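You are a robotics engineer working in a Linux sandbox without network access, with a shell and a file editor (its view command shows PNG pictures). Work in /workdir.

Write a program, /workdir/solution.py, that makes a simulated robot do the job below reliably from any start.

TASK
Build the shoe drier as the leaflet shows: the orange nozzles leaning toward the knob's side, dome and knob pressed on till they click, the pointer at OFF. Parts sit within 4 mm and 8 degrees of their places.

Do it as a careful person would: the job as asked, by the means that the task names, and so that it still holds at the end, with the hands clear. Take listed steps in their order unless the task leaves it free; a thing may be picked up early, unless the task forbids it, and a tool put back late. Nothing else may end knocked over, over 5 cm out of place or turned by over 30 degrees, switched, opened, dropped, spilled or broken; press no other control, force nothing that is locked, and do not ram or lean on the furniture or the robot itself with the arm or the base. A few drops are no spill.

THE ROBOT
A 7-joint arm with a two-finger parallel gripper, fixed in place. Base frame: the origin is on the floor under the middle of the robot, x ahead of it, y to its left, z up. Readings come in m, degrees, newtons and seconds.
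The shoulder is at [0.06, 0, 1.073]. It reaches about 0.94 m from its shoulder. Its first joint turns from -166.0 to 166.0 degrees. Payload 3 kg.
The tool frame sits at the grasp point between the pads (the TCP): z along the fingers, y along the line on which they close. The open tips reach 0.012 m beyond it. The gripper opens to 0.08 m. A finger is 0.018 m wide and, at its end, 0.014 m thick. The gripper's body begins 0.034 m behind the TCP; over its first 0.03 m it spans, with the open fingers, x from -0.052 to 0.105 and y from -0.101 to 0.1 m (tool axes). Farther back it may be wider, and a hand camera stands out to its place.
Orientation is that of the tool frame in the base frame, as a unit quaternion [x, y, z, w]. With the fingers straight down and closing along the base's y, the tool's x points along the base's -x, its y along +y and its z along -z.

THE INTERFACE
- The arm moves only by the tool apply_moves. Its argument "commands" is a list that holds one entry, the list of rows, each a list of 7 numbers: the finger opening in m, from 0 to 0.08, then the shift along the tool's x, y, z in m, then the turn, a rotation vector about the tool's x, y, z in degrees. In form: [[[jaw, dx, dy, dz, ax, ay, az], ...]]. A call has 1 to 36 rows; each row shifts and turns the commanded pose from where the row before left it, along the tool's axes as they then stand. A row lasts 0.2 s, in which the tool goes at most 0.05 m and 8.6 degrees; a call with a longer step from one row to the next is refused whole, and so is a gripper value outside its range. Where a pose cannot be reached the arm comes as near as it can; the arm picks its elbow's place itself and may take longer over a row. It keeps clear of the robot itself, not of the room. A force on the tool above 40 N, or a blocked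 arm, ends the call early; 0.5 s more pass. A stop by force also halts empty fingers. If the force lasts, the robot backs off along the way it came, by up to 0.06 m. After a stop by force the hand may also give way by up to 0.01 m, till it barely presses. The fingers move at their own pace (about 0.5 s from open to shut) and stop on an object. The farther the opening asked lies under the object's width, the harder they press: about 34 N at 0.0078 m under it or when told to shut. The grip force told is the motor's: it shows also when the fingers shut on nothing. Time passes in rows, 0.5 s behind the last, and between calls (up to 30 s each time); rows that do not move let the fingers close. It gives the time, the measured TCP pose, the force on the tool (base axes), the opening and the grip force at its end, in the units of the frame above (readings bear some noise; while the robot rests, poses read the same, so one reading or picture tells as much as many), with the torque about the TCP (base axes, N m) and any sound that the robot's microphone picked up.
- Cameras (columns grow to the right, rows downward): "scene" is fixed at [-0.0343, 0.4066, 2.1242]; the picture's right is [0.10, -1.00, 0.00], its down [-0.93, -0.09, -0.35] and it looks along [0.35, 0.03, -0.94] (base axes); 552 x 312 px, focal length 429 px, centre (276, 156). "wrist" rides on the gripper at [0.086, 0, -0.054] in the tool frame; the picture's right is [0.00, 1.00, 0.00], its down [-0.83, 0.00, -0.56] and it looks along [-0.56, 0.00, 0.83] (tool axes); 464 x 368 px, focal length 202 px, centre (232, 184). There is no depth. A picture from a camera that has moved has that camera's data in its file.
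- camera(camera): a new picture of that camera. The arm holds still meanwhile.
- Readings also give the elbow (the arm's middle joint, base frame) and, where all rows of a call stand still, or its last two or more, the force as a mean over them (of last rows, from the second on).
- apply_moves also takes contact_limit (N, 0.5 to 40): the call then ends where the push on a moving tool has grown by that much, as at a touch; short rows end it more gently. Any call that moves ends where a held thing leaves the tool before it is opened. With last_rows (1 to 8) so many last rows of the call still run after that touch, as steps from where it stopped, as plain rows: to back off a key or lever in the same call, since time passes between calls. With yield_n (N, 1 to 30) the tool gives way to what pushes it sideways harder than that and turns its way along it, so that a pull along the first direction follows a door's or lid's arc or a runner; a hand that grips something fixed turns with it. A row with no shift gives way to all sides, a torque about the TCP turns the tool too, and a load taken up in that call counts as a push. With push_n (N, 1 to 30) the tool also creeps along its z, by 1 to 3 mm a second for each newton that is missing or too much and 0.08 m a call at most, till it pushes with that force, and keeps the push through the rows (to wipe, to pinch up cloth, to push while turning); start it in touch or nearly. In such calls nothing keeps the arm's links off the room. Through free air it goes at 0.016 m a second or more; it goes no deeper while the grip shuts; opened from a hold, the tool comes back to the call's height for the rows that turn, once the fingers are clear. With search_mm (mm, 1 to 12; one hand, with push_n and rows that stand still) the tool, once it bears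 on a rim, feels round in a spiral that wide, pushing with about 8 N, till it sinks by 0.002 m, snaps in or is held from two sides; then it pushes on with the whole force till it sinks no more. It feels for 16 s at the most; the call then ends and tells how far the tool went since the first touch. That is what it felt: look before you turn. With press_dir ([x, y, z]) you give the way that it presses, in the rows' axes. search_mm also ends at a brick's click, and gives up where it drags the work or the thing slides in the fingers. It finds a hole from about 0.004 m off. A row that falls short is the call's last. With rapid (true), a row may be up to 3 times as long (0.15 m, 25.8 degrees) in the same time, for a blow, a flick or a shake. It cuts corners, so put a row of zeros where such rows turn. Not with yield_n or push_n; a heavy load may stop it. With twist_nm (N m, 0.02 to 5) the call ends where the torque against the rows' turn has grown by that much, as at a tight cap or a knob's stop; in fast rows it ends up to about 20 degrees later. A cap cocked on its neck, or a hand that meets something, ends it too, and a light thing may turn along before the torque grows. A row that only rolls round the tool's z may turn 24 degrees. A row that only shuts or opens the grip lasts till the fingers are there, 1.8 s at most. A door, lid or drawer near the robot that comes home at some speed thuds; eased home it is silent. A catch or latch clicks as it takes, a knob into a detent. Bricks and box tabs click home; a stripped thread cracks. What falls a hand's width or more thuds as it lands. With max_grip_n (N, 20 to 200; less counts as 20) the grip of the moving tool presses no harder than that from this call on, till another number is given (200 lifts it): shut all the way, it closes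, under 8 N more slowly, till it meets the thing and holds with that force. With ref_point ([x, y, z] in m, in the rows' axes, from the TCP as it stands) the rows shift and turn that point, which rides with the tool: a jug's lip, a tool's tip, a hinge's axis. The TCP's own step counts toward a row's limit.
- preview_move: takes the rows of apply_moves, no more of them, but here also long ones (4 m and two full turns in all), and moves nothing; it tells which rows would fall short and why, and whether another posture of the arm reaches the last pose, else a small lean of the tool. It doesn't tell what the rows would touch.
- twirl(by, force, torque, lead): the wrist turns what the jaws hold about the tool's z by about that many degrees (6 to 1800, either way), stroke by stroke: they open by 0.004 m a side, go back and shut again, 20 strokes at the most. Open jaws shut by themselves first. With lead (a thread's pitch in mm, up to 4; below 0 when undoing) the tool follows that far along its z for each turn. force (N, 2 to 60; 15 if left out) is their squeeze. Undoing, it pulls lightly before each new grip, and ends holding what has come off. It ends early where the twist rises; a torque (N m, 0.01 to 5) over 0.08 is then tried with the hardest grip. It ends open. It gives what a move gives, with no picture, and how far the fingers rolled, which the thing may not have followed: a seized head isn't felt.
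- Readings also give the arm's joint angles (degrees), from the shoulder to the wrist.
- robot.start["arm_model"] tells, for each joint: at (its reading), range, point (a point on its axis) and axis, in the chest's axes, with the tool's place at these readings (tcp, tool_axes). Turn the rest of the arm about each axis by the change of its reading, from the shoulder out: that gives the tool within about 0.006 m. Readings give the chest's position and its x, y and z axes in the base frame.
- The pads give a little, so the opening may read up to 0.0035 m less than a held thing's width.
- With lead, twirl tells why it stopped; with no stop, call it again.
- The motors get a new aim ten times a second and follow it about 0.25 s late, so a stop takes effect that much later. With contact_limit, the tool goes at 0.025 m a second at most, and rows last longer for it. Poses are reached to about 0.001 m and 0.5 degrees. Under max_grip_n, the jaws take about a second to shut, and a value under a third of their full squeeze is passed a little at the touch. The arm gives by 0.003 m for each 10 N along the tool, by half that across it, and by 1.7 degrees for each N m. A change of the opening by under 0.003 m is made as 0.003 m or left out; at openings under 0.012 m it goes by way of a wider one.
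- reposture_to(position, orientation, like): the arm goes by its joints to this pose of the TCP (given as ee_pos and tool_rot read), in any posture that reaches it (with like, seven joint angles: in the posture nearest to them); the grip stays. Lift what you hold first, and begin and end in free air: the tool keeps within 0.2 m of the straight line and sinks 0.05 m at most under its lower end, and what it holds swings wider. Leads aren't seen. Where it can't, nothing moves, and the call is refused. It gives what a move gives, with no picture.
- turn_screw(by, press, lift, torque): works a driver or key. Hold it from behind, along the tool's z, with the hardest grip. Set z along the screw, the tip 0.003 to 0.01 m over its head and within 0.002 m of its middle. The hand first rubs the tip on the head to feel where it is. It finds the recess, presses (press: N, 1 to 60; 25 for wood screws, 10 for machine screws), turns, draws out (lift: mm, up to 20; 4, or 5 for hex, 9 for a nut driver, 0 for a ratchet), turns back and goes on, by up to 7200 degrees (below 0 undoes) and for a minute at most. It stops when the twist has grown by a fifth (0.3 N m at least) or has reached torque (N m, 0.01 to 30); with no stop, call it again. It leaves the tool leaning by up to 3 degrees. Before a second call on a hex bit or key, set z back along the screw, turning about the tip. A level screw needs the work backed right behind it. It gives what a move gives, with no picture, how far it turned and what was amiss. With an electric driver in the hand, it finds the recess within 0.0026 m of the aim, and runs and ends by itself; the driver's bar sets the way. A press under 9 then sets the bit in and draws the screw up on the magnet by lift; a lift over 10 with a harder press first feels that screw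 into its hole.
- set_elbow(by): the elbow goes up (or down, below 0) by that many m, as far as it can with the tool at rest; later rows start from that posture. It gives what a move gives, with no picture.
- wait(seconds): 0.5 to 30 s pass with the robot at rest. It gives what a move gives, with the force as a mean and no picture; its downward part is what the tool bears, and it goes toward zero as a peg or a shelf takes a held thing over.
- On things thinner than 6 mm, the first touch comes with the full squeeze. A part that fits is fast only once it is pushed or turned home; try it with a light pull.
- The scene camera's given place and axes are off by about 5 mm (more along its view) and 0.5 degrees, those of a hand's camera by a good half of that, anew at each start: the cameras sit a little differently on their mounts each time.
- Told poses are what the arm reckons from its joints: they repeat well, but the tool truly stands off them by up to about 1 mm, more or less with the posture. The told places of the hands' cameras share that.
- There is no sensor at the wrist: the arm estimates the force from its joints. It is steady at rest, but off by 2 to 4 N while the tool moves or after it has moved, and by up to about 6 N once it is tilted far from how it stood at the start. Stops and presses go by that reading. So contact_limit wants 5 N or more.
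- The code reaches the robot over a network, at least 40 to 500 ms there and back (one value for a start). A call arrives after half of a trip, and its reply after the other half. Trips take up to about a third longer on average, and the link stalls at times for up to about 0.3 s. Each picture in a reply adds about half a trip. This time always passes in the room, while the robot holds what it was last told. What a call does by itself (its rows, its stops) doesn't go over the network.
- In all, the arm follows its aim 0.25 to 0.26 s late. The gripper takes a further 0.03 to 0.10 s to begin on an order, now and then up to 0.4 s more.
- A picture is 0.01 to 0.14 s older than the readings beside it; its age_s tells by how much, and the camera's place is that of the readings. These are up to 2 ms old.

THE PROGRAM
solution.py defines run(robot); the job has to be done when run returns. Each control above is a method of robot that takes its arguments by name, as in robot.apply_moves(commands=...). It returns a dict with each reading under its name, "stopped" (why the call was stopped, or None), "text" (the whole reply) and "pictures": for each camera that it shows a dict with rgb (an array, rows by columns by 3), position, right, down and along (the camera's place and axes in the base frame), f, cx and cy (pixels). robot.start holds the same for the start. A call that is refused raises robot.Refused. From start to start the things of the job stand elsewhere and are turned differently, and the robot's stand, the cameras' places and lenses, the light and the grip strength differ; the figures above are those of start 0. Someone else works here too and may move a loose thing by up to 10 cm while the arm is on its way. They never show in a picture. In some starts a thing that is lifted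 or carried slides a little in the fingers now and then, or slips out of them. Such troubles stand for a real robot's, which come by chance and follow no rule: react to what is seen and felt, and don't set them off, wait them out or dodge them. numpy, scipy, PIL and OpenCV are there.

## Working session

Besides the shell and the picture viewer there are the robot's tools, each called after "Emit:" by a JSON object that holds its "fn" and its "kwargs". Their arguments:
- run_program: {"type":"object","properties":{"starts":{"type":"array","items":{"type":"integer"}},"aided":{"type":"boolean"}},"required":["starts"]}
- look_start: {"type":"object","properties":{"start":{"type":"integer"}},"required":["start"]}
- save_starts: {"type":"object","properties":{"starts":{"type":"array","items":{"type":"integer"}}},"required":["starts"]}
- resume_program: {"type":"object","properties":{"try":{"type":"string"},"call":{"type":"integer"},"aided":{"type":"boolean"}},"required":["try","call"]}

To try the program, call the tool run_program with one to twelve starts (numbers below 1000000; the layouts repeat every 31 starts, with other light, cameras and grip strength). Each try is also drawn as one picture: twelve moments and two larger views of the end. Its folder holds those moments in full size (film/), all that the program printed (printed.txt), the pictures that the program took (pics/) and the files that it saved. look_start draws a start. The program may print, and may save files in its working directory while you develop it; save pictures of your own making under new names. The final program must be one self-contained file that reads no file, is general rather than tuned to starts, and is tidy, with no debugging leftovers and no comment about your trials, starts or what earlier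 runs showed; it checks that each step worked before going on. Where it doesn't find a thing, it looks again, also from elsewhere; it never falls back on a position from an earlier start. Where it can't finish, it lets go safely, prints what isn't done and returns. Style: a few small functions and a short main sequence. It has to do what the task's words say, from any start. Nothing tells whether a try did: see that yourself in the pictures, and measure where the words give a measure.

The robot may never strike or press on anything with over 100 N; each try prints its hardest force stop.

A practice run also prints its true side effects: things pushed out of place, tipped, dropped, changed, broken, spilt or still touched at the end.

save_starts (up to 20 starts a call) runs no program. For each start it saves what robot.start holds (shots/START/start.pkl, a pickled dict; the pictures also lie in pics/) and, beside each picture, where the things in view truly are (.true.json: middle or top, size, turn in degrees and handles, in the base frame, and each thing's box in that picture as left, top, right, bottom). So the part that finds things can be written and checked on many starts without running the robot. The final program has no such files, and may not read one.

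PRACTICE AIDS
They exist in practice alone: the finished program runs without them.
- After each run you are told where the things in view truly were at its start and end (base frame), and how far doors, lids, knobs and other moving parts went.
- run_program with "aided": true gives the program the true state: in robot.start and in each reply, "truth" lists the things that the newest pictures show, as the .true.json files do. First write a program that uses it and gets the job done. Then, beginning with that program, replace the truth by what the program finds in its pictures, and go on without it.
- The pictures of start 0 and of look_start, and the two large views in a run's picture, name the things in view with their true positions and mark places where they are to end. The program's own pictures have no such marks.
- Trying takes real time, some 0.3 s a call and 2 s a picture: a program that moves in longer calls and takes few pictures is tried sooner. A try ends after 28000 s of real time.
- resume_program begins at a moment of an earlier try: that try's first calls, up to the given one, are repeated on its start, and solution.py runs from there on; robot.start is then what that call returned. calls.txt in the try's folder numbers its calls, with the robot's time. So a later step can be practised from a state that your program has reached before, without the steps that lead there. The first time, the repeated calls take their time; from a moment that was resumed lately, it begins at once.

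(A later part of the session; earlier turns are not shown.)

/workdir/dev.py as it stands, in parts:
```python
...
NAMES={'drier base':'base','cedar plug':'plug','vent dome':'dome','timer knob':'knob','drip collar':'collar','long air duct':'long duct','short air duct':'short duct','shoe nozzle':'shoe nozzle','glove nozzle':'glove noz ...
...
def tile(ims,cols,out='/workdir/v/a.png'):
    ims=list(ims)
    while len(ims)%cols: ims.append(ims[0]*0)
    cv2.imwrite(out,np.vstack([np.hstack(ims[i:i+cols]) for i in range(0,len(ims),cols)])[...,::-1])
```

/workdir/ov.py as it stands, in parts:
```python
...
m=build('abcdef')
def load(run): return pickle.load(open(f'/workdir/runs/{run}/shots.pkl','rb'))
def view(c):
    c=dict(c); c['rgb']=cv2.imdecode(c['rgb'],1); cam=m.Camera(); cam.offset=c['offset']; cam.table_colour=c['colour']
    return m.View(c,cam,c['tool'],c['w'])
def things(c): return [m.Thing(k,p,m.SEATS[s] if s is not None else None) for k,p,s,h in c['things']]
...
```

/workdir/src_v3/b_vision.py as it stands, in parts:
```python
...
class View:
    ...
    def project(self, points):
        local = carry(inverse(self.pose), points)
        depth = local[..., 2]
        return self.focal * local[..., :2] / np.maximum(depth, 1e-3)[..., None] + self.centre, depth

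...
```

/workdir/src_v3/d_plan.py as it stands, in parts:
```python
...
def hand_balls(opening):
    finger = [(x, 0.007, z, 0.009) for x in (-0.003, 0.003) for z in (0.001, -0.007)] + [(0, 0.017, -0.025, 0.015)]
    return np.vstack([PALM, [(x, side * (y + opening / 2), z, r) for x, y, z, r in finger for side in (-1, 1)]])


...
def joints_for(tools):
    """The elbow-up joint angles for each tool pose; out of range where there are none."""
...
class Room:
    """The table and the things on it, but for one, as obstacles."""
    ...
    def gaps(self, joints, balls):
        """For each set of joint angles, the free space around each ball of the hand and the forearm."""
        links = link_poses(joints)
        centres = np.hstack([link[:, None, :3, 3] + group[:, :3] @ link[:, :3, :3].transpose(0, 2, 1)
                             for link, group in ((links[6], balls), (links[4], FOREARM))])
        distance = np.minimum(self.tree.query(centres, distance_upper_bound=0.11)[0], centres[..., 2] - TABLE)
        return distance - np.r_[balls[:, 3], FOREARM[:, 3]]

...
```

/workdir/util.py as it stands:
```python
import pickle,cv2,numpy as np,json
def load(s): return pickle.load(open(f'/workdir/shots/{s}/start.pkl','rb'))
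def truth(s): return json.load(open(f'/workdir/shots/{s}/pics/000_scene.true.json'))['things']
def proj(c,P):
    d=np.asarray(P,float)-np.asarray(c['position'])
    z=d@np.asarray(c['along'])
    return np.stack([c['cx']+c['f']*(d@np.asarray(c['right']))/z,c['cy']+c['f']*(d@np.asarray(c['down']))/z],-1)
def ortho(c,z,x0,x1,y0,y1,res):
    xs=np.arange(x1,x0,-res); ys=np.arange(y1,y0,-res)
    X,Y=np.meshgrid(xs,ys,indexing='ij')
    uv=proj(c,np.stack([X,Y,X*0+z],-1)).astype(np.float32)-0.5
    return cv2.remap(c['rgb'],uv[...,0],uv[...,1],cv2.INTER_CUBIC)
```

Emit:
{"fn": "run_program", "kwargs": {"starts": [1,3,5,6,8,22], "aided": true}}

```text
start 1: the program ran to its end; ended at 1152 s after 480 calls; force stops 0; side effects: none; picture: runs/023_start1/film.png
truly, at the start (base frame, m): drier base middle [0.547, 0.499, 0.779], turned 106.0 degrees; cedar plug middle [0.393, 0.362, 0.755], turned -75.0 degrees; drip collar middle [0.24, 0.541, 0.751], turned 145.0 degrees; long air duct middle [0.448, 0.731, 0.82], turned 96.0 degrees; shoe nozzle middle [0.696, 0.284, 0.771], turned -44.0 degrees; short air duct middle [0.788, 0.329, 0.79], turned -65.0 degrees; glove nozzle middle [0.51, 0.259, 0.775], turned 180.0 degrees; drip collar middle [0.268, 0.721, 0.751], turned 47.0 degrees; long air duct middle [0.378, 0.758, 0.82], turned 116.0 degrees; shoe nozzle middle [0.595, 0.187, 0.771], turned -138.0 degrees; short air duct middle [0.87, 0.374, 0.79], turned -51.0 degrees; glove nozzle middle [0.614, 0.245, 0.775], turned 121.0 degrees; vent dome middle [0.294, 0.416, 0.758], turned -53.0 degrees; timer knob middle [0.448, 0.31, 0.75], turned -84.0 degrees
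truly, at the end (base frame, m): drier base middle [0.547, 0.499, 0.779], turned 106.0 degrees; drip collar middle [0.24, 0.541, 0.751], turned 145.0 degrees; long air duct middle [0.448, 0.731, 0.82], turned 96.0 degrees; shoe nozzle middle [0.696, 0.284, 0.771], turned -44.0 degrees; short air duct middle [0.788, 0.329, 0.79], turned -65.0 degrees; glove nozzle middle [0.51, 0.259, 0.775], turned 180.0 degrees; drip collar middle [0.268, 0.721, 0.751], turned 47.0 degrees; long air duct middle [0.378, 0.758, 0.82], turned 116.0 degrees; shoe nozzle middle [0.595, 0.187, 0.771], turned -138.0 degrees; short air duct middle [0.87, 0.374, 0.79], turned -51.0 degrees; glove nozzle middle [0.614, 0.245, 0.775], turned 121.0 degrees; vent dome middle [0.609, 0.47, 0.814], turned 109.0 degrees; timer knob middle [0.522, 0.464, 0.81], turned 17.0 degrees
Trouble: forced drop of the plug
Trouble: forced drop of the knob
Trouble: no knob was found that can be taken
Trouble: the knob is not where it was
Trouble: no knob was found that can be taken
Trouble: the knob is not where it was
Trouble: the knob is not where it was
Trouble: no knob was found that can be taken
Trouble: the knob is not where it was
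Trouble: no knob was found that can be taken
Trouble: the knob is not where it was
Trouble: no knob was found that can be taken
Not mounted: knob, collar, collar, long duct, long duct, shoe nozzle, shoe nozzle, short duct, short duct, glove nozzle, glove nozzle

start 3: the program ran to its end; ended at 1150 s after 498 calls; force stops 0; side effects: none; picture: runs/023_start3/film.png
truly, at the start (base frame, m): drier base middle [0.452, 0.515, 0.779], turned 130.0 degrees; cedar plug middle [0.263, 0.491, 0.755], turned -52.0 degrees; drip collar middle [0.292, 0.695, 0.751], turned 152.0 degrees; long air duct middle [0.029, 0.704, 0.82], turned -152.0 degrees; shoe nozzle middle [0.629, 0.354, 0.771], turned 91.0 degrees; short air duct middle [0.686, 0.582, 0.79], turned -69.0 degrees; glove nozzle middle [0.42, 0.28, 0.775], turned 83.0 degrees; drip collar middle [0.111, 0.807, 0.751], turned -77.0 degrees; long air duct middle [0.406, 0.81, 0.82], turned -61.0 degrees; shoe nozzle middle [0.559, 0.245, 0.771], turned -136.0 degrees; short air duct middle [0.762, 0.447, 0.79], turned -55.0 degrees; glove nozzle middle [0.577, 0.153, 0.775], turned 17.0 degrees; vent dome middle [0.158, 0.623, 0.758], turned -138.0 degrees; timer knob middle [0.368, 0.4, 0.75], turned 164.0 degrees
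truly, at the end (base frame, m): drier base middle [0.452, 0.515, 0.779], turned 130.0 degrees; drip collar middle [0.292, 0.695, 0.751], turned 152.0 degrees; long air duct middle [0.029, 0.704, 0.82], turned -152.0 degrees; shoe nozzle middle [0.629, 0.354, 0.771], turned 91.0 degrees; short air duct middle [0.686, 0.582, 0.79], turned -69.0 degrees; glove nozzle middle [0.42, 0.28, 0.775], turned 83.0 degrees; drip collar middle [0.111, 0.807, 0.751], turned -77.0 degrees; long air duct middle [0.406, 0.81, 0.82], turned -61.0 degrees; shoe nozzle middle [0.559, 0.245, 0.771], turned -136.0 degrees; short air duct middle [0.762, 0.447, 0.79], turned -55.0 degrees; glove nozzle middle [0.577, 0.153, 0.775], turned 17.0 degrees; vent dome middle [0.521, 0.514, 0.814], turned 139.0 degrees; timer knob middle [0.408, 0.476, 0.805], turned 130.0 degrees
Trouble: forced drop of the plug
Trouble: forced drop of the knob
Trouble: the knob is not where it was
Trouble: the knob is not where it was
Trouble: no knob was found that can be taken
Trouble: the knob is not where it was
Trouble: the knob is not rightly between the fingers
Trouble: the knob is not where it was
Trouble: the knob is not where it was
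Trouble: no knob was found that can be taken
Trouble: the knob is not where it was
Trouble: the knob is not rightly between the fingers
Not mounted: knob, collar, collar, long duct, long duct, shoe nozzle, shoe nozzle, short duct, short duct, glove nozzle, glove nozzle

start 5: the program ran to its end; ended at 1307 s after 604 calls; force stops 4, the hardest at 50 N; side effects: none; picture: runs/023_start5/film.png
truly, at the start (base frame, m): drier base middle [0.204, 0.603, 0.779], turned 0.0 degrees; cedar plug middle [0.221, 0.408, 0.755], turned -6.0 degrees; drip collar middle [-0.055, 0.524, 0.751], turned -172.0 degrees; long air duct middle [0.167, 0.758, 0.82], turned 80.0 degrees; shoe nozzle middle [0.349, 0.46, 0.771], turned -72.0 degrees; short air duct middle [0.472, 0.672, 0.79], turned -7.0 degrees; glove nozzle middle [0.469, 0.45, 0.775], turned 136.0 degrees; drip collar middle [-0.236, 0.453, 0.751], turned 13.0 degrees; long air duct middle [-0.076, 0.83, 0.82], turned -129.0 degrees; shoe nozzle middle [0.48, 0.557, 0.771], turned 107.0 degrees; short air duct middle [0.523, 0.771, 0.79], turned 34.0 degrees; glove nozzle middle [0.563, 0.522, 0.775], turned 44.0 degrees; vent dome middle [0.138, 0.444, 0.758], turned -171.0 degrees; timer knob middle [0.418, 0.384, 0.75], turned 144.0 degrees
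truly, at the end (base frame, m): drier base middle [0.204, 0.603, 0.779], turned 0.0 degrees; drip collar middle [-0.055, 0.524, 0.751], turned -172.0 degrees; long air duct middle [0.167, 0.758, 0.82], turned 80.0 degrees; shoe nozzle middle [-0.198, 0.613, 0.771], turned 114.0 degrees; short air duct middle [0.472, 0.672, 0.79], turned -7.0 degrees; glove nozzle middle [0.469, 0.45, 0.775], turned 136.0 degrees; drip collar middle [-0.236, 0.453, 0.751], turned 13.0 degrees; long air duct middle [-0.076, 0.83, 0.82], turned -129.0 degrees; shoe nozzle middle [0.48, 0.557, 0.771], turned 107.0 degrees; short air duct middle [0.523, 0.771, 0.79], turned 34.0 degrees; glove nozzle middle [0.563, 0.522, 0.775], turned 44.0 degrees; vent dome middle [0.159, 0.55, 0.814], turned 83.0 degrees; timer knob middle [0.326, 0.495, 0.75], turned 35.0 degrees
Trouble: forced drop of the plug
Trouble: forced drop of the knob
Trouble: the knob is not where it was
Trouble: no knob was found that can be taken
Trouble: the fingers met something on their way to the shoe nozzle
Trouble: the knob is not where it was
Trouble: no knob was found that can be taken
Trouble: the knob is not where it was
Trouble: the fingers met something on their way to the knob
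Trouble: the fingers met something on their way to the knob
Trouble: the arm was stopped on its way
Trouble: the knob has moved
Not mounted: knob, collar, collar, long duct, long duct, shoe nozzle, shoe nozzle, short duct, short duct, glove nozzle, glove nozzle

start 6: the program ran to its end; ended at 893 s after 504 calls; force stops 0; side effects: none; picture: runs/023_start6/film.png
truly, at the start (base frame, m): drier base middle [0.594, 0.447, 0.779], turned 33.0 degrees; cedar plug middle [0.289, 0.471, 0.755], turned 133.0 degrees; drip collar middle [0.265, 0.571, 0.751], turned 38.0 degrees; long air duct middle [0.234, 0.813, 0.82], turned 103.0 degrees; shoe nozzle middle [0.712, 0.214, 0.771], turned -47.0 degrees; short air duct middle [0.808, 0.393, 0.79], turned -27.0 degrees; glove nozzle middle [0.504, 0.218, 0.775], turned 25.0 degrees; drip collar middle [0.328, 0.704, 0.751], turned 13.0 degrees; long air duct middle [0.516, 0.614, 0.82], turned -80.0 degrees; shoe nozzle middle [0.733, 0.067, 0.771], turned -20.0 degrees; short air duct middle [0.78, 0.327, 0.79], turned -19.0 degrees; glove nozzle middle [0.779, 0.205, 0.775], turned -119.0 degrees; vent dome middle [0.349, 0.384, 0.758], turned 52.0 degrees; timer knob middle [0.396, 0.285, 0.75], turned 51.0 degrees
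truly, at the end (base frame, m): drier base middle [0.594, 0.447, 0.779], turned 33.0 degrees; drip collar middle [0.525, 0.443, 0.806], turned -147.0 degrees; long air duct middle [0.626, 0.508, 0.875], turned -147.0 degrees; shoe nozzle middle [0.632, 0.498, 0.964], turned 33.0 degrees; short air duct middle [0.523, 0.336, 0.845], turned 33.0 degrees; glove nozzle middle [0.724, 0.465, 0.912], turned -148.0 degrees; drip collar middle [0.626, 0.508, 0.806], turned -147.0 degrees; long air duct middle [0.525, 0.443, 0.875], turned -147.0 degrees; shoe nozzle middle [0.532, 0.433, 0.964], turned 34.0 degrees; short air duct middle [0.724, 0.465, 0.845], turned 32.0 degrees; glove nozzle middle [0.522, 0.335, 0.912], turned -147.0 degrees; vent dome middle [0.584, 0.379, 0.814], turned 88.0 degrees; timer knob middle [0.66, 0.427, 0.807], turned 33.0 degrees
Trouble: forced drop of the plug
Trouble: forced drop of the knob
Trouble: forced drop of the collar
The shoe drier is built.

start 8: the program ran to its end; ended at 1174 s after 507 calls; force stops 0; side effects: none; picture: runs/023_start8/film.png
truly, at the start (base frame, m): drier base middle [0.477, 0.448, 0.779], turned -34.0 degrees; cedar plug middle [0.35, 0.293, 0.755], turned -168.0 degrees; drip collar middle [0.212, 0.512, 0.751], turned -44.0 degrees; long air duct middle [0.367, 0.806, 0.82], turned 101.0 degrees; shoe nozzle middle [0.571, 0.231, 0.771], turned -63.0 degrees; short air duct middle [0.721, 0.384, 0.79], turned -71.0 degrees; glove nozzle middle [0.432, 0.176, 0.775], turned 119.0 degrees; drip collar middle [0.182, 0.718, 0.751], turned -71.0 degrees; long air duct middle [0.368, 0.621, 0.82], turned 137.0 degrees; shoe nozzle middle [0.68, 0.193, 0.771], turned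 -41.0 degrees; short air duct middle [0.719, 0.3, 0.79], turned -48.0 degrees; glove nozzle middle [0.497, 0.182, 0.775], turned 141.0 degrees; vent dome middle [0.096, 0.556, 0.758], turned -38.0 degrees; timer knob middle [0.435, 0.249, 0.75], turned -37.0 degrees
truly, at the end (base frame, m): drier base middle [0.477, 0.448, 0.779], turned -34.0 degrees; drip collar middle [0.212, 0.512, 0.751], turned -44.0 degrees; long air duct middle [0.367, 0.806, 0.82], turned 101.0 degrees; shoe nozzle middle [0.571, 0.231, 0.771], turned -63.0 degrees; short air duct middle [0.721, 0.384, 0.79], turned -71.0 degrees; glove nozzle middle [0.432, 0.176, 0.775], turned 119.0 degrees; drip collar middle [0.182, 0.718, 0.751], turned -71.0 degrees; long air duct middle [0.368, 0.621, 0.82], turned 137.0 degrees; shoe nozzle middle [0.68, 0.193, 0.771], turned -41.0 degrees; short air duct middle [0.719, 0.3, 0.79], turned -48.0 degrees; glove nozzle middle [0.497, 0.182, 0.775], turned 141.0 degrees; vent dome middle [0.411, 0.429, 0.814], turned 79.0 degrees; timer knob middle [0.418, 0.217, 0.75], turned -22.0 degrees
Trouble: forced drop of the plug
Trouble: the plug is not where it was
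Trouble: forced drop of the knob
Trouble: the knob is not where it was
Trouble: the knob is not where it was
Trouble: the knob is not where it was
Trouble: the knob is not where it was
Trouble: the knob is not where it was
Trouble: the knob is not where it was
Trouble: the knob is not where it was
Trouble: the knob is not where it was
Trouble: the knob is not where it was
Not mounted: knob, collar, collar, long duct, long duct, shoe nozzle, shoe nozzle, short duct, short duct, glove nozzle, glove nozzle

start 22: the program ran to its end; ended at 4057 s after 1555 calls; force stops 0; side effects: none; picture: runs/023_start22/film.png
truly, at the start (base frame, m): drier base middle [0.535, 0.398, 0.779], turned -138.0 degrees; cedar plug middle [0.269, 0.396, 0.755], turned -76.0 degrees; drip collar middle [0.419, 0.566, 0.751], turned -131.0 degrees; long air duct middle [0.427, 0.738, 0.82], turned -72.0 degrees; shoe nozzle middle [0.674, 0.207, 0.771], turned -75.0 degrees; short air duct middle [0.778, 0.355, 0.79], turned -66.0 degrees; glove nozzle middle [0.635, 0.125, 0.775], turned -109.0 degrees; drip collar middle [0.143, 0.724, 0.751], turned 26.0 degrees; long air duct middle [0.293, 0.652, 0.82], turned -123.0 degrees; shoe nozzle middle [0.781, 0.114, 0.771], turned -61.0 degrees; short air duct middle [0.742, 0.264, 0.79], turned -81.0 degrees; glove nozzle middle [0.543, 0.103, 0.775], turned -92.0 degrees; vent dome middle [0.34, 0.475, 0.758], turned 7.0 degrees; timer knob middle [0.39, 0.257, 0.75], turned 175.0 degrees
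truly, at the end (base frame, m): drier base middle [0.535, 0.398, 0.779], turned -138.0 degrees; drip collar middle [0.42, 0.567, 0.751], turned -131.0 degrees; long air duct middle [0.443, 0.195, 0.82], turned 116.0 degrees; shoe nozzle middle [0.674, 0.207, 0.771], turned -75.0 degrees; short air duct middle [0.778, 0.355, 0.79], turned -66.0 degrees; glove nozzle middle [0.635, 0.125, 0.775], turned -109.0 degrees; drip collar middle [0.143, 0.724, 0.751], turned 26.0 degrees; long air duct middle [0.293, 0.652, 0.82], turned -123.0 degrees; shoe nozzle middle [0.781, 0.114, 0.771], turned -61.0 degrees; short air duct middle [0.742, 0.264, 0.79], turned -81.0 degrees; glove nozzle middle [0.543, 0.103, 0.775], turned -92.0 degrees; vent dome middle [0.534, 0.467, 0.814], turned -134.0 degrees; timer knob middle [0.313, 0.481, 0.75], turned -138.0 degrees
Trouble: forced drop of the plug
Trouble: the plug is not where it was
Trouble: forced drop of the knob
Trouble: the knob is not where it was
Trouble: the knob is not where it was
Trouble: the knob is not where it was
Trouble: the knob is not where it was
Trouble: the knob is not where it was
Not mounted: knob, collar, collar, long duct, long duct, shoe nozzle, shoe nozzle, short duct, short duct, glove nozzle, glove nozzle
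```

```bash
cd /workdir && for s in 1 3 5 6 8 22; do echo "== $s"; awk '/DROP knob/{f=1} f' runs/023_start$s/log.txt | grep -E "TRUTH timer|= survey|settle knob|!! |= approach|= sits" | sed -E 's/= survey.*; (knob [^|]*)\|.*/= survey \1/; s/= survey base.*/= survey NO KNOB/' | uniq | head -14 | cut -c1-130; done
```

```text
== 1
  TRUTH timer knob [0.522, 0.464, 0.81] 17.0 tilt 90 d0.181 
  = survey NO KNOB
  !! next_move no knob was found that can be taken
  = survey knob [170.6, 211.9, 755.0] y45.5 t90.0 
     settle knob a0.13 d[-4.4, -9.8, -0.0] r[0.0, 0.1, -60.1]
  !! inspect the knob is not where it was
  !! approach the knob is not where it was
  = survey knob [143.8, 59.4, 755.1] y179.8 t90.3 
  !! next_move no knob was found that can be taken
  = survey knob [165.3, 208.6, 755.0] y14.3 t90.0 
     settle knob a0.21 d[-3.7, -1.2, 0.0] r[0.0, -0.2, 1.1]
  !! inspect the knob is not where it was
  !! approach the knob is not where it was
  = survey knob [147.6, 192.6, 748.6] y-159.9 t73.6 
== 3
  TRUTH timer knob [0.408, 0.476, 0.805] 130.0 tilt 0 d0.102 
  = survey knob [165.9, 209.9, 755.0] y14.4 t90.1 
     settle knob a0.24 d[-3.1, -2.0, -0.0] r[0.0, -0.0, -11.0]
  !! inspect the knob is not where it was
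  !! approach the knob is not where it was
  = survey knob [142.9, 196.1, 755.0] y-176.3 t90.2 
     settle knob a0.38 d[-2.7, 2.3, -0.0] r[0.0, -0.3, -0.2]
  !! inspect the knob is not where it was
  !! approach the knob is not where it was
  = survey knob [-218.5, 831.1, 755.0] y-112.9 t90.1 
  !! next_move no knob was found that can be taken
  = survey knob [162.6, 207.9, 755.0] y1.6 t90.1 
     settle knob a0.23 d[-1.0, -1.7, 0.0] r[0.0, -0.1, -3.2]
  !! inspect the knob is not where it was
== 5
  TRUTH timer knob [0.326, 0.495, 0.75] 35.0 tilt 180 d0.144 
  = survey knob [-155.7, 206.3, 755.0] y12.1 t90.1 
     settle knob a0.29 d[-12.7, 7.5, 0.0] r[-0.0, 0.0, 86.7]
  !! inspect the knob is not where it was
  !! approach the knob is not where it was
  = survey NO KNOB
  !! next_move no knob was found that can be taken
  = survey knob [326.1, 497.4, 740.2] y-37.5 t0.0 
  = approach True strain 11.3 lean 21 w 0.0344
  !! take the fingers met something on their way to the shoe nozzle
  = survey knob [-203.3, 87.1, 755.0] y1.2 t90.0 
     settle knob a0.27 d[3.3, 2.0, -0.0] r[0.0, -0.0, 0.0]
  !! inspect the knob is not where it was
  !! approach the knob is not where it was
== 6
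  TRUTH timer knob [0.315, 0.349, 0.75] 22.0 tilt 0 d0.103 
  = survey knob [316.6, 350.4, 739.8] y23.3 t0.0 
     settle knob a0.76 d[-0.8, 0.1, 0.0] r[-0.0, -0.0, -2.4]
  = approach True strain 0.5 lean 5 w 0.0288
     settle knob a0.72 d[0.3, -0.6, -0.1] r[0.0, 0.0, 0.9]
  = sits True d[0.0, 0.0, 0.0] r[0.0, 0.0, 0.0]
  = approach True strain 1.3 lean -0 w 0.0402
  = survey NO KNOB
  = approach True strain 1.3 lean -0 w 0.0402
  = sits True d[0.0, 0.0, 0.0] r[0.0, 0.0, -0.0]
  = approach True strain 1.3 lean -0 w 0.0402
  = sits True d[0.0, 0.0, 0.0] r[0.0, 0.0, 0.0]
  = approach True strain 5.1 lean 24 w 0.0180
  = approach True strain 0.0 lean 0 w 0.0260
== 8
  TRUTH timer knob [0.418, 0.217, 0.75] -22.0 tilt 180 d0.036 
  = survey knob [417.6, 215.7, 740.3] y-96.5 t0.0 
     settle knob a0.05 d[3.7, 0.8, -0.0] r[0.0, -0.0, -99.2]
  !! inspect the knob is not where it was
  !! approach the knob is not where it was
  = survey knob [418.1, 215.5, 739.7] y74.5 t0.0 
     settle knob a0.05 d[-1.8, -0.4, 0.0] r[-0.0, 0.0, 97.3]
  !! inspect the knob is not where it was
  !! approach the knob is not where it was
  = survey knob [417.4, 215.3, 738.7] y-154.8 t0.0 
     settle knob a0.05 d[1.3, 0.5, 0.0] r[0.0, 0.0, -20.2]
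  !! inspect the knob is not where it was
  !! approach the knob is not where it was
  = survey knob [417.7, 215.3, 739.4] y111.0 t0.0 
== 22
  TRUTH timer knob [0.313, 0.481, 0.75] -138.0 tilt 180 d0.063 
  = survey knob [313.5, 481.3, 739.4] y41.7 t0.0 
     settle knob a0.48 d[0.5, -1.5, 0.3] r[-0.0, 0.0, -26.5]
  = approach False strain 0.5 lean -0 w 0.0288
     settle knob a0.52 d[-1.3, -0.6, 0.4] r[-0.0, -0.0, -132.6]
  = approach False strain 0.5 lean -0 w 0.0288
     settle knob a0.47 d[-0.0, 2.0, 0.4] r[-0.0, -0.0, -158.1]
  = approach False strain 0.5 lean 0 w 0.0288
     settle knob a0.44 d[0.9, -2.0, 0.3] r[-0.0, 0.0, 72.9]
  = approach False strain 0.5 lean 0 w 0.0288
     settle knob a0.43 d[0.4, 1.8, 0.3] r[-0.0, -0.0, -114.8]
  = approach False strain 0.5 lean 0 w 0.0288
     settle knob a0.49 d[-0.2, -1.2, 0.4] r[-0.0, 0.0, -32.4]
  = approach False strain 0.5 lean 0 w 0.0288
```

```bash
cd /workdir && export OMP_NUM_THREADS=1 OPENBLAS_NUM_THREADS=1 && cat > crops.py <<'EOF'
"""crops.py NAME run:idx ... : crops around the true thing"""
from ov import *
name=sys.argv[1].replace('_',' '); ims=[]; cache={}
for a in sys.argv[2:]:
    run,idx=a.split(':'); S=cache[run]=cache.get(run) or load(run)
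    for i in eval('['+idx+']'):
        c=S[i]; v=view(c); t=[t for t in c['truth'] if NAMES.get(t['name'])==name]
        if not t: continue
        t=max(t,key=lambda t:t['tilt']); p,d=v.project(np.array(t['centre'])); r=max(R*v.focal/d,8) if (R:=.045 if 'duct' not in name else .1) else 0
        M=np.array([[-110/r,0,110+110/r*p[0]],[0,-110/r,110+110/r*p[1]]]); im=cv2.warpAffine(v.rgb.astype(np.uint8),M,(220,220),flags=cv2.INTER_CUBIC)
        cv2.putText(im,f'{run[4:]} {i} t{t["tilt"]}',(3,14),0,.45,(255,0,0),1); ims.append(im)
tile(ims,min(7,len(ims)))
EOF
for s in 1 3 5 8 22; do awk '/DROP knob/{f=1} f' runs/023_start$s/log.txt | grep -E "shot|> survey|> inspect" | head -14 | awk '{printf "%s ", $NF}'; echo; done
```

```text
survey 32 33 34 35 36 37 38 39 40 survey 41 42 43 
survey 32 33 34 35 36 37 38 39 40 knob 41 survey 42 
survey 32 33 34 35 36 37 38 39 40 knob 41 survey 42 
survey 45 46 47 48 49 50 51 52 53 knob 54 survey 55 
survey 54 55 56 57 58 59 60 61 62 knob 63 knob 64 
```

```bash
cd /workdir && export OMP_NUM_THREADS=1 OPENBLAS_NUM_THREADS=1 && python crops.py timer_knob 2>/dev/null; python crops.py knob 023_start1:32,33,34,36,37,39,40 023_start3:32,33,34,36,37,39,40 023_start8:45,46,47,49,52,53,54 023_start22:54,55,56,58,61,62,63
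```

```text
(no output)
```

View /workdir/v/a.png

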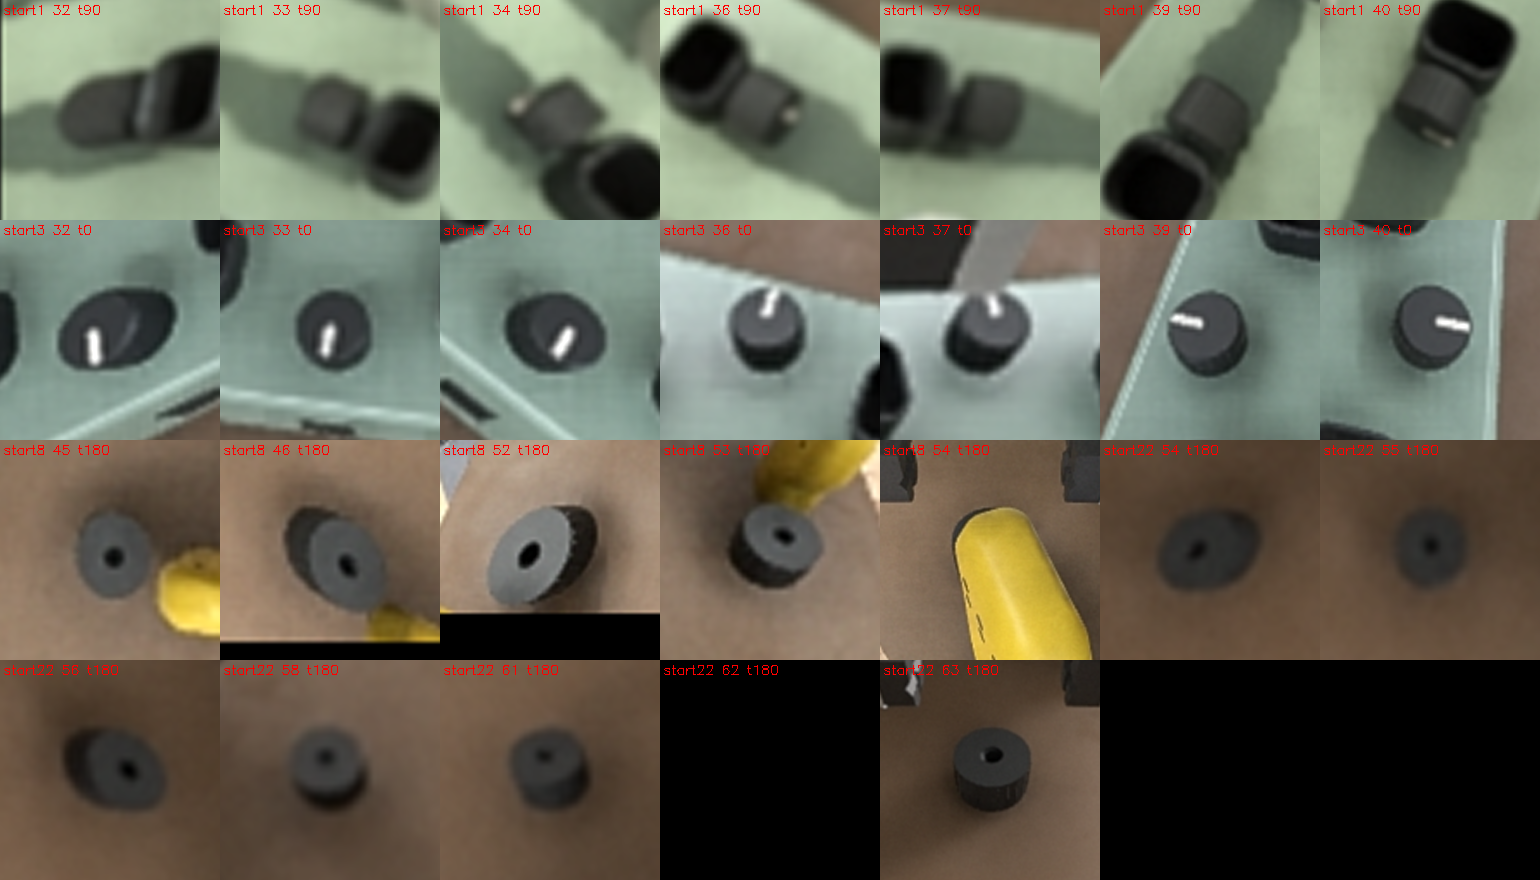

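```bash
cd /workdir && grep -nE -B7 -A3 "passed its limit|fingers met" runs/023_start5/log.txt | grep -vE "shot|!! (build|approach)" | cut -c1-190 | head -70; cat t_find.py
```

```text
512-   #247 app t525.9 [358.9, 465.2, 827.4] F[0.0, 1.2, 0.8] w0.0503      
513- > inspect shoe nozzle
515-     settle shoe nozzle a0.61 d[-0.5, 0.0, 0.7] r[0.0, -0.0, 0.1]
516-  = approach True strain 11.3 lean 21 w 0.0344
517-> take shoe nozzle
518-   #249 app t527.0 [358.9, 465.2, 817.5] F[1.0, 0.0, 1.0] w0.0503      
519:   #250 app t529.2 [359.1, 465.1, 785.8] F[0.0, 1.1, -0.3] w0.0503 {'contact_limit': 8}  stopped in row 8: the force on the tool passed its limit at 40 N (the readings are from after the
520:  !! take the fingers met something on their way to the shoe nozzle
521-> back_off 
522-   #251 app t530.6 [360.0, 464.6, 786.5] F[0.7, -1.4, 2.1] w0.0599      
523-   #252 app t532.3 [359.3, 464.7, 830.7] F[0.0, 1.0, -0.2] w0.0603      
--
917-   #442 app t955.0 [326.6, 495.6, 804.0] F[-0.8, -0.1, 5.8] w0.0446      
918- > inspect knob
920-     settle knob a0.44 d[-0.2, 0.1, 0.1] r[0.0, 0.0, 5.2]
921-  = approach True strain 4.0 lean 23 w 0.0288
922-> take knob
923-   #444 app t956.3 [328.7, 493.8, 803.4] F[-3.5, -13.1, 30.3] w0.0437      
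924:   #445 app t957.3 [329.7, 494.9, 803.2] F[-2.5, -5.2, 4.9] w0.0443 {'contact_limit': 8}  stopped in row 2: the force on the tool passed its limit at 48 N (the readings are from after th
925:  !! take the fingers met something on their way to the knob
926-> back_off 
927-   #446 app t959.1 [329.6, 494.9, 803.2] F[-1.6, -1.0, -0.6] w0.0548      
928-   #447 app t960.8 [329.5, 494.7, 847.4] F[-1.3, 0.4, -0.9] w0.0548      
--
1037-   #495 app t1068.4 [326.1, 494.9, 804.0] F[-3.4, -1.2, 6.1] w0.0443      
1038- > inspect knob
1040-     settle knob a0.45 d[-0.4, 0.3, 0.1] r[0.0, 0.0, -6.6]
1041-  = approach True strain 3.9 lean 23 w 0.0288
1042-> take knob
1043-   #497 app t1069.7 [325.0, 497.8, 802.8] F[-5.5, -3.5, 24.5] w0.0438      
1044:   #498 app t1070.7 [326.2, 498.3, 802.7] F[-3.5, -4.2, 8.5] w0.0445 {'contact_limit': 8}  stopped in row 2: the force on the tool passed its limit at 50 N (the readings are from after 
1045:  !! take the fingers met something on their way to the knob
1046-> back_off 
1047-   #499 app t1071.9 [326.0, 498.3, 802.6] F[-2.2, -0.3, 2.8] w0.0545      
1048-   #500 app t1073.6 [325.0, 498.2, 846.5] F[-1.3, 1.5, -0.5] w0.0547      
--
1152-     settle knob a0.47 d[-0.2, 0.2, 0.1] r[-0.0, -0.0, 23.6]
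1153-  = approach False strain 7.4 lean 31 w 0.0288
1154-> next_move 
1155-> approach knob
1156-   #550 app t1189.7 [326.7, 494.7, 940.3] F[-0.4, 0.7, 0.4] w0.0447      
1157-   #551 rep t1191.1 [325.9, 496.1, 939.9] F[-1.5, 1.2, 0.9] w0.0447    [60.5, 8.9, 0.1, 132.4, 36.7, 28.0, 102.2]  
1158:   #552 app t1194.5 [326.2, 496.8, 804.9] F[-0.9, 2.3, 1.5] w0.0447   stopped in row 14: the force on the tool passed its limit at 40 N (the readings are from after the stop); the comma
1160-> back_off 
1161-   #553 app t1195.8 [326.2, 496.8, 804.9] F[-0.8, 2.3, 1.2] w0.0547      
from dev import *
import time
m=build('abc')
def views_of(S,cam=None):
    cam=cam or m.Camera(); V=[]
    for c in S:
        T=m.frame(c['p']); T[:3,:3]=c['R']; V.append(m.View(c,cam,T,c['w']))
    return V
ORDER=[('shoe nozzle',2),('glove nozzle',2),('plug',1),('long duct',2),('collar',2),('short duct',2),('dome',1),('knob',1)]
def err(t,T):
    o=min((o for o in T if o.kind==t.kind),key=lambda o:np.linalg.norm(o.pose[:2,3]-t.pose[:2,3]),default=t)
    per={'plug':1e-9,'dome':1e-9,'knob':360,'base':360,'shoe nozzle':360,'leaflet':360}.get(t.kind,180)
    return np.linalg.norm(o.pose[:2,3]-t.pose[:2,3])*1000,(m.yaw_of(t.pose)-m.yaw_of(o.pose)+per/2)%per-per/2
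def one(st):
    cv2.setNumThreads(1)
    t0=time.time()
    S=pickle.load(open(surveys()[st],'rb')); V=views_of(S); T=true_things(m,S)
    c=T[0].pose[:3,3]
    V[0].camera.table_colour=m.table_colour(V,m.table_grid(c,.3,.01))
    b=m.find_base(V,c+[.05,-.04,0]); V=views_of(S,V[0].camera); known=[b]; line=f'{st} base %.1f %.1f'%err(b,T)
    known+=m.find_leaflet(V,b); line+=' leaf %.0f'%err(known[1],T)[0]; votes=m.Votes(V,c,.7,known)
    lo=1; hi=0; me=0; my=0; tt=[]
    for k,n in ORDER:
        t1=time.time()
        F=m.find_parts(votes,k,n,known); known+=F[:n]
        if len(F)<n: line+=f' MISSING {k}'
        for t in F[:n]:
            e,y=err(t,T); lo=min(lo,t.score)
            if e>4 or abs(y)>12 or t.score<.8: line+=f' [{k} {t.score:.2f} e{e:.1f} y{y:.0f}]'
            else: me=max(me,e); my=max(my,abs(y))
        for t in F[n:]: 
            if t.score>.7: line+=f' (false {k} {t.score:.2f})'
    return line+f' lo {lo:.2f} max {me:.1f} {my:.1f} t {time.time()-t0:.0f}'+(str(tt) if st==31 else '')
if __name__=='__main__':
    import multiprocessing as mp
    with mp.Pool(2) as p:
        for l in p.imap(one,[int(a) for a in sys.argv[1:]] or list(surveys())): print(l,flush=True)
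```

```bash
cd /workdir && export OMP_NUM_THREADS=1 OPENBLAS_NUM_THREADS=1 && sed -n '505,515p;905,920p' runs/023_start5/log.txt | cut -c1-200; grep "= survey" runs/023_start5/log.txt | sed -E 's/; leaflet.*(shoe nozzle[^;]*; shoe nozzle[^;]*).*/ \1/' | cut -c1-190
```

```text
     fit knob d[8.1, 5.0, 4.1] r[-20.8, 60.6, -30.7] a0.60
     fit knob d[-0.8, -1.0, 0.2] r[5.5, -3.5, 1.2] a0.61
     fit knob d[0.0, -0.3, -0.1] r[1.2, 2.4, 13.6] a0.62
  = survey base [202.7, 604.1, 740.0] y0.2 t0.0; leaflet [271.5, 953.3, 742.6] y2.8 t0.1; shoe nozzle [468.6, 555.2, 740.5] y107.3 t0.0; shoe nozzle [359.6, 465.5, 740.4] y-71.0 t0.0; glove nozzle [56
> next_move 
> approach shoe nozzle
   #246 rep t521.3 [359.9, 465.1, 1030.3] F[1.5, 0.6, 0.9] w0.0663    [55.5, 13.2, -2.4, 105.3, 12.3, 79.3, 29.8]  
   #247 app t525.9 [358.9, 465.2, 827.4] F[0.0, 1.2, 0.8] w0.0503      
 > inspect shoe nozzle
   #248 shot 60
     settle shoe nozzle a0.61 d[-0.5, 0.0, 0.7] r[0.0, -0.0, 0.1]
> approach knob
   #436 app t944.3 [326.1, 495.2, 939.8] F[-0.8, 1.2, -0.7] w0.0448      
   #437 rep t945.4 [325.8, 496.1, 939.8] F[-0.3, 0.4, 0.1] w0.0448    [59.0, 8.9, 1.7, 132.5, 36.4, 27.8, 101.6]  
   #438 app t948.7 [326.1, 495.9, 804.7] F[-1.8, 0.8, 5.7] w0.0446      
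 > inspect knob
   #439 shot 107
     settle knob a0.43 d[0.0, -0.2, 0.1] r[0.0, 0.0, 13.4]
  = approach False strain 4.2 lean 23 w 0.0288
> next_move 
> approach knob
   #440 app t950.8 [326.6, 495.8, 937.7] F[-0.4, -0.2, -0.6] w0.0448      
   #441 rep t951.6 [325.4, 495.7, 939.9] F[0.2, -0.2, -1.7] w0.0448    [58.4, 8.7, 2.4, 132.9, 36.2, 27.1, 103.3]  
   #442 app t955.0 [326.6, 495.6, 804.0] F[-0.8, -0.1, 5.8] w0.0446      
 > inspect knob
   #443 shot 108
     settle knob a0.44 d[-0.2, 0.1, 0.1] r[0.0, 0.0, 5.2]
  = survey base [202.7, 604.5, 740.0] y0.1 t0.0 shoe nozzle [359.2, 465.4, 740.2] y-71.5 t0.0; shoe nozzle [468.3, 555.2, 740.1] y106.8 t0.0
  = survey base [202.7, 604.4, 740.0] y0.2 t0.0 shoe nozzle [359.2, 465.4, 740.1] y-71.0 t0.0; shoe nozzle [468.6, 555.3, 740.3] y107.1 t0.0
  = survey base [202.7, 604.1, 740.0] y0.2 t0.0 shoe nozzle [468.6, 555.0, 740.2] y107.5 t0.0; shoe nozzle [359.8, 465.5, 740.3] y-71.7 t0.0
  = survey base [202.6, 604.0, 740.0] y0.2 t0.0 shoe nozzle [468.7, 555.1, 740.1] y106.9 t0.0; shoe nozzle [359.8, 465.2, 740.2] y-72.2 t0.0
  = survey base [202.7, 604.1, 740.0] y0.2 t0.0 shoe nozzle [468.6, 555.2, 740.5] y107.3 t0.0; shoe nozzle [359.6, 465.5, 740.4] y-71.0 t0.0
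  = survey base [202.6, 604.2, 740.0] y0.3 t0.0 shoe nozzle [359.5, 465.4, 740.2] y-71.3 t0.0; shoe nozzle [468.7, 555.2, 740.1] y107.3 t0.0
  = survey base [202.6, 604.1, 740.0] y0.3 t0.0 shoe nozzle [468.7, 555.2, 740.3] y107.1 t0.0; shoe nozzle [359.7, 465.4, 740.2] y-71.0 t0.0
  = survey base [202.6, 604.2, 740.0] y0.3 t0.0 shoe nozzle [468.3, 555.2, 740.2] y106.7 t0.0; shoe nozzle [359.6, 465.7, 740.4] y-71.0 t0.0
  = survey base [202.6, 604.2, 740.0] y0.3 t0.0 shoe nozzle [468.6, 555.3, 740.0] y106.3 t0.0; shoe nozzle [359.6, 465.3, 740.2] y-71.3 t0.0
  = survey base [202.6, 604.1, 740.0] y0.3 t0.0 shoe nozzle [-210.5, 609.2, 740.2] y112.3 t0.0; shoe nozzle [468.4, 555.2, 740.5] y107.3 t0.0
  = survey base [202.6, 604.0, 740.0] y0.4 t0.0 shoe nozzle [-210.0, 609.0, 740.3] y113.3 t0.0; shoe nozzle [468.5, 555.1, 740.2] y106.7 t0.0
  = survey base [202.7, 604.0, 740.0] y0.4 t0.0 shoe nozzle [468.7, 555.2, 740.2] y107.2 t0.0; shoe nozzle [-209.8, 608.9, 740.3] y113.5 t0.0
```

```bash
cd /workdir && export OMP_NUM_THREADS=1 OPENBLAS_NUM_THREADS=1 && cat > t_x.py <<'EOF'
from ov import *
S=load('023_start5')
for i,z in ((60,.783),(108,.801)):
    c=S[i]; T=things(c); tool=c['tool'].copy(); tool[2,3]=z
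    j=m.joints_for(tool[None]); print(np.round(j,0), np.round(tool,2))
    balls=m.hand_balls(c['w']); allb=np.vstack([balls,m.FOREARM])
    for t in T:
        g=m.Room([t]).gaps(j,balls)[0]; g[len(m.PALM):len(balls)]+=0
        k=g.argsort()[:2]
        if g[k[0]]<.03: print('  ',t.kind,np.round(t.middle,3),np.round(g[k],3),np.round(allb[k],3).tolist())
EOF
python t_x.py; python ov.py 023_start5 60,108 1.3 2; ls runs/023_start5/film
```

```text
[[ 54.  36.   0. 111.  15.  52.  24.]] [[-0.88 -0.32 -0.34  0.36]
 [-0.3   0.95 -0.12  0.47]
 [ 0.36  0.   -0.93  0.78]
 [ 0.    0.    0.    1.  ]]
   base [0.203 0.604 0.783] [-0.002  0.   ] [[0.0, 0.084, -0.057, 0.025], [0.0, 0.07, -0.057, 0.026]]
   shoe nozzle [0.349 0.462 0.771] [0.006 0.006] [[0.003, 0.032, 0.001, 0.009], [0.003, -0.032, 0.001, 0.009]]
   glove nozzle [0.469 0.451 0.775] [0.023 0.027] [[-0.04, -0.008, -0.05, 0.018], [-0.04, -0.008, -0.068, 0.018]]
   knob [0.326 0.497 0.75 ] [0.015 0.015] [[0.003, 0.032, 0.001, 0.009], [-0.003, 0.032, 0.001, 0.009]]
[[ 64.  28.   0. 127.  64.  16.  77.]] [[-0.26  0.96 -0.1   0.33]
 [ 0.89  0.27  0.37  0.5 ]
 [ 0.39  0.01 -0.92  0.8 ]
 [ 0.    0.    0.    1.  ]]
   base [0.203 0.604 0.783] [0.006 0.009] [[0.003, 0.029, 0.001, 0.009], [-0.003, 0.029, 0.001, 0.009]]
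00_0s.png
01_32s.png
02_85s.png
03_124s.png
04_203s.png
05_254s.png
06_371s.png
07_470s.png
08_737s.png
09_1034s.png
10_1151s.png
11_1307s.png
```

View /workdir/v/a.png

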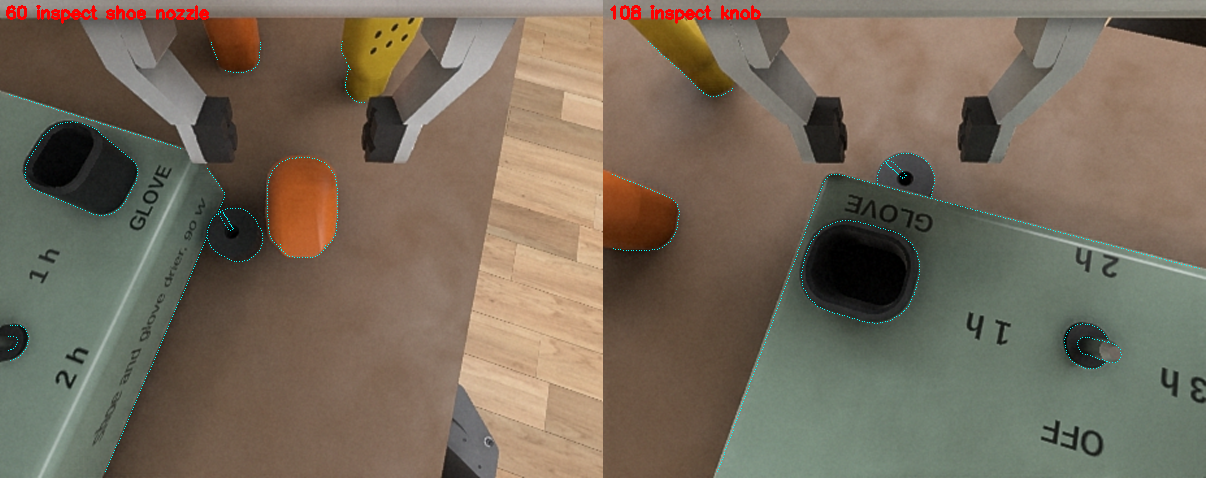

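```bash
cd /workdir && export OMP_NUM_THREADS=1 OPENBLAS_NUM_THREADS=1 && cat t_plan2.py && (time python t_plan2.py > v/plan_before.txt) 2>&1 | grep real; cut -c1-200 v/plan_before.txt
```

```text
from dev import *
import time
from util import truth
m=build('abcdef')
def layout(l):
    T=[]
    for st in (l,l+31,l+62):
        try: T.append({'truth':truth(st)})
        except Exception: pass
    for st,f in surveys().items():
        if st%31==l: T+=pickle.load(open(f,'rb'))
    T=true_things(m,T); T.sort(key=lambda t:t.kind!='base'); return T
def bare_of(T):
    grid=m.table_grid(T[0].pose[:3,3],.7,.016); among=m.Delaunay(np.vstack([t.corners[:,:2] for t in T]))
    return grid[(among.find_simplex(grid[...,:2])>=0)&(abs(m.reach_of(grid)-.57)<.16)]
class FakeHand(m.Hand):
    def __init__(s): s.pose=m.tool_pose(np.array([.387,.1375,1.1]),0); s.part=None; s.width=s.opening=.05; s.notes=''
    def move(s,g): s.pose=g
    def swing(s,g): s.pose=g
    def go(s,g,T):
        try: s.travel(g,T)
        except m.Trouble: s.notes+=' NOWAY'+('c' if s.part else 'e'); s.pose=g
def play(T,line):
    job=m.Job.__new__(m.Job); job.things=T; job.bare=bare_of(T); job.clearings=0; job.looked_ahead=False; h=FakeHand()
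    def tl(mv): 
        l=np.degrees(np.arcsin((mv.part.pose@mv.take)[2,0])); return f'{mv.strain:.0f}'+(f'/{l:.0f}' if abs(l)>12 else '')
    for _ in range(40):
        if not m.empty_seats(T): break
        try: mv=job.next_move()
        except m.Trouble as e: return line+' TROUBLE '+str(e)
        p=mv.part
        if not mv.seat: line+=f' [{"F " if p.fallen else ""}{p.kind} {tl(mv)} w{mv.width*1000:.0f}]'
        elif mv.strain>3: line+=f' {p.kind}:{tl(mv)}'
        h.width=h.opening=mv.opening; h.go(m.raised(p.pose@mv.take,m.HOVER),T)
        h.hold(p,m.raised(p.pose,m.HOVER)); h.width=mv.width; h.opening=0
        h.go(m.raised(mv.goal@mv.leave,.055 if mv.seat else m.HOVER),T); h.part=None
        p.pose,p.seat=mv.goal,mv.seat
        if not p.fallen and not p.seat: p.pose=m.upright(*p.pose[:2,3],m.TABLE,m.yaw_of(p.pose))
        line+=h.notes; h.notes=''
    for sh in (0,8,-8,20,-20):
        for pose in m.survey_poses(T[0].middle,sh,1.08): h.go(pose,T)
    h.go(FakeHand().pose,T)
    return line+h.notes
def one(l):
    t0=time.time(); T=layout(l)
    return play(T,f'{l} n{len(T)}')+f' t{time.time()-t0:.0f}'
if __name__=='__main__':
    import multiprocessing as mp
    with mp.Pool(2) as p:
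        for l in p.imap(one,[int(a) for a in sys.argv[1:]] or range(31)): print(l,flush=True)
real	2m47.025s
0 n15 [short duct 2 w18] [short duct 4/21 w24] short duct:6 glove nozzle:4 t14
1 n15 [short duct 12/33 w25] short duct:3 t15
2 n15 [long duct 12 w26] [collar 10/30 w50] [short duct 6 w24] short duct:6 glove nozzle:3 t23
3 n15 [collar 6/12 w50] [long duct 7/33 w26] [short duct 4/21 w24] t15
4 n15 [long duct 6/33 w26] t10
5 n15 [short duct 11/45 w18] long duct:3/-18 shoe nozzle:3/22 t11
6 n15 [short duct 6/24 w18] long duct:4/22 t10
7 n15 t8
8 n15 [long duct 6/-24 w34] t12
9 n15 t8
10 n15 t8
11 n15 [long duct 8/24 w36] [short duct 2 w18] t16
12 n15 [collar 11/33 w50] t18
13 n15 collar:3 short duct:7 glove nozzle:5 t8
14 n15 collar:5/18 long duct:3/18 t7
15 n15 [short duct 4 w18] t10
16 n15 t8
17 n15 t8
18 n15 long duct:4/22 t8
19 n15 [shoe nozzle 6/24 w34] t9
20 n15 t7
21 n15 [short duct 2 w18] t12
22 n14 [knob 6/30 w29] t10
23 n14 [knob 6/12 w29] [short duct 3 w18] short duct:5 short duct:4 glove nozzle:6 glove nozzle:5 t13
24 n14 collar:5/22 t6
25 n14 [long duct 8/33 w34] t8
26 n14 [short duct 2 w18] t10
27 n14 [knob 6/30 w29] [short duct 11/36 w25] t16
28 n14 t6
29 n14 [long duct 17/48 w36] t11
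30 n14 t7
```

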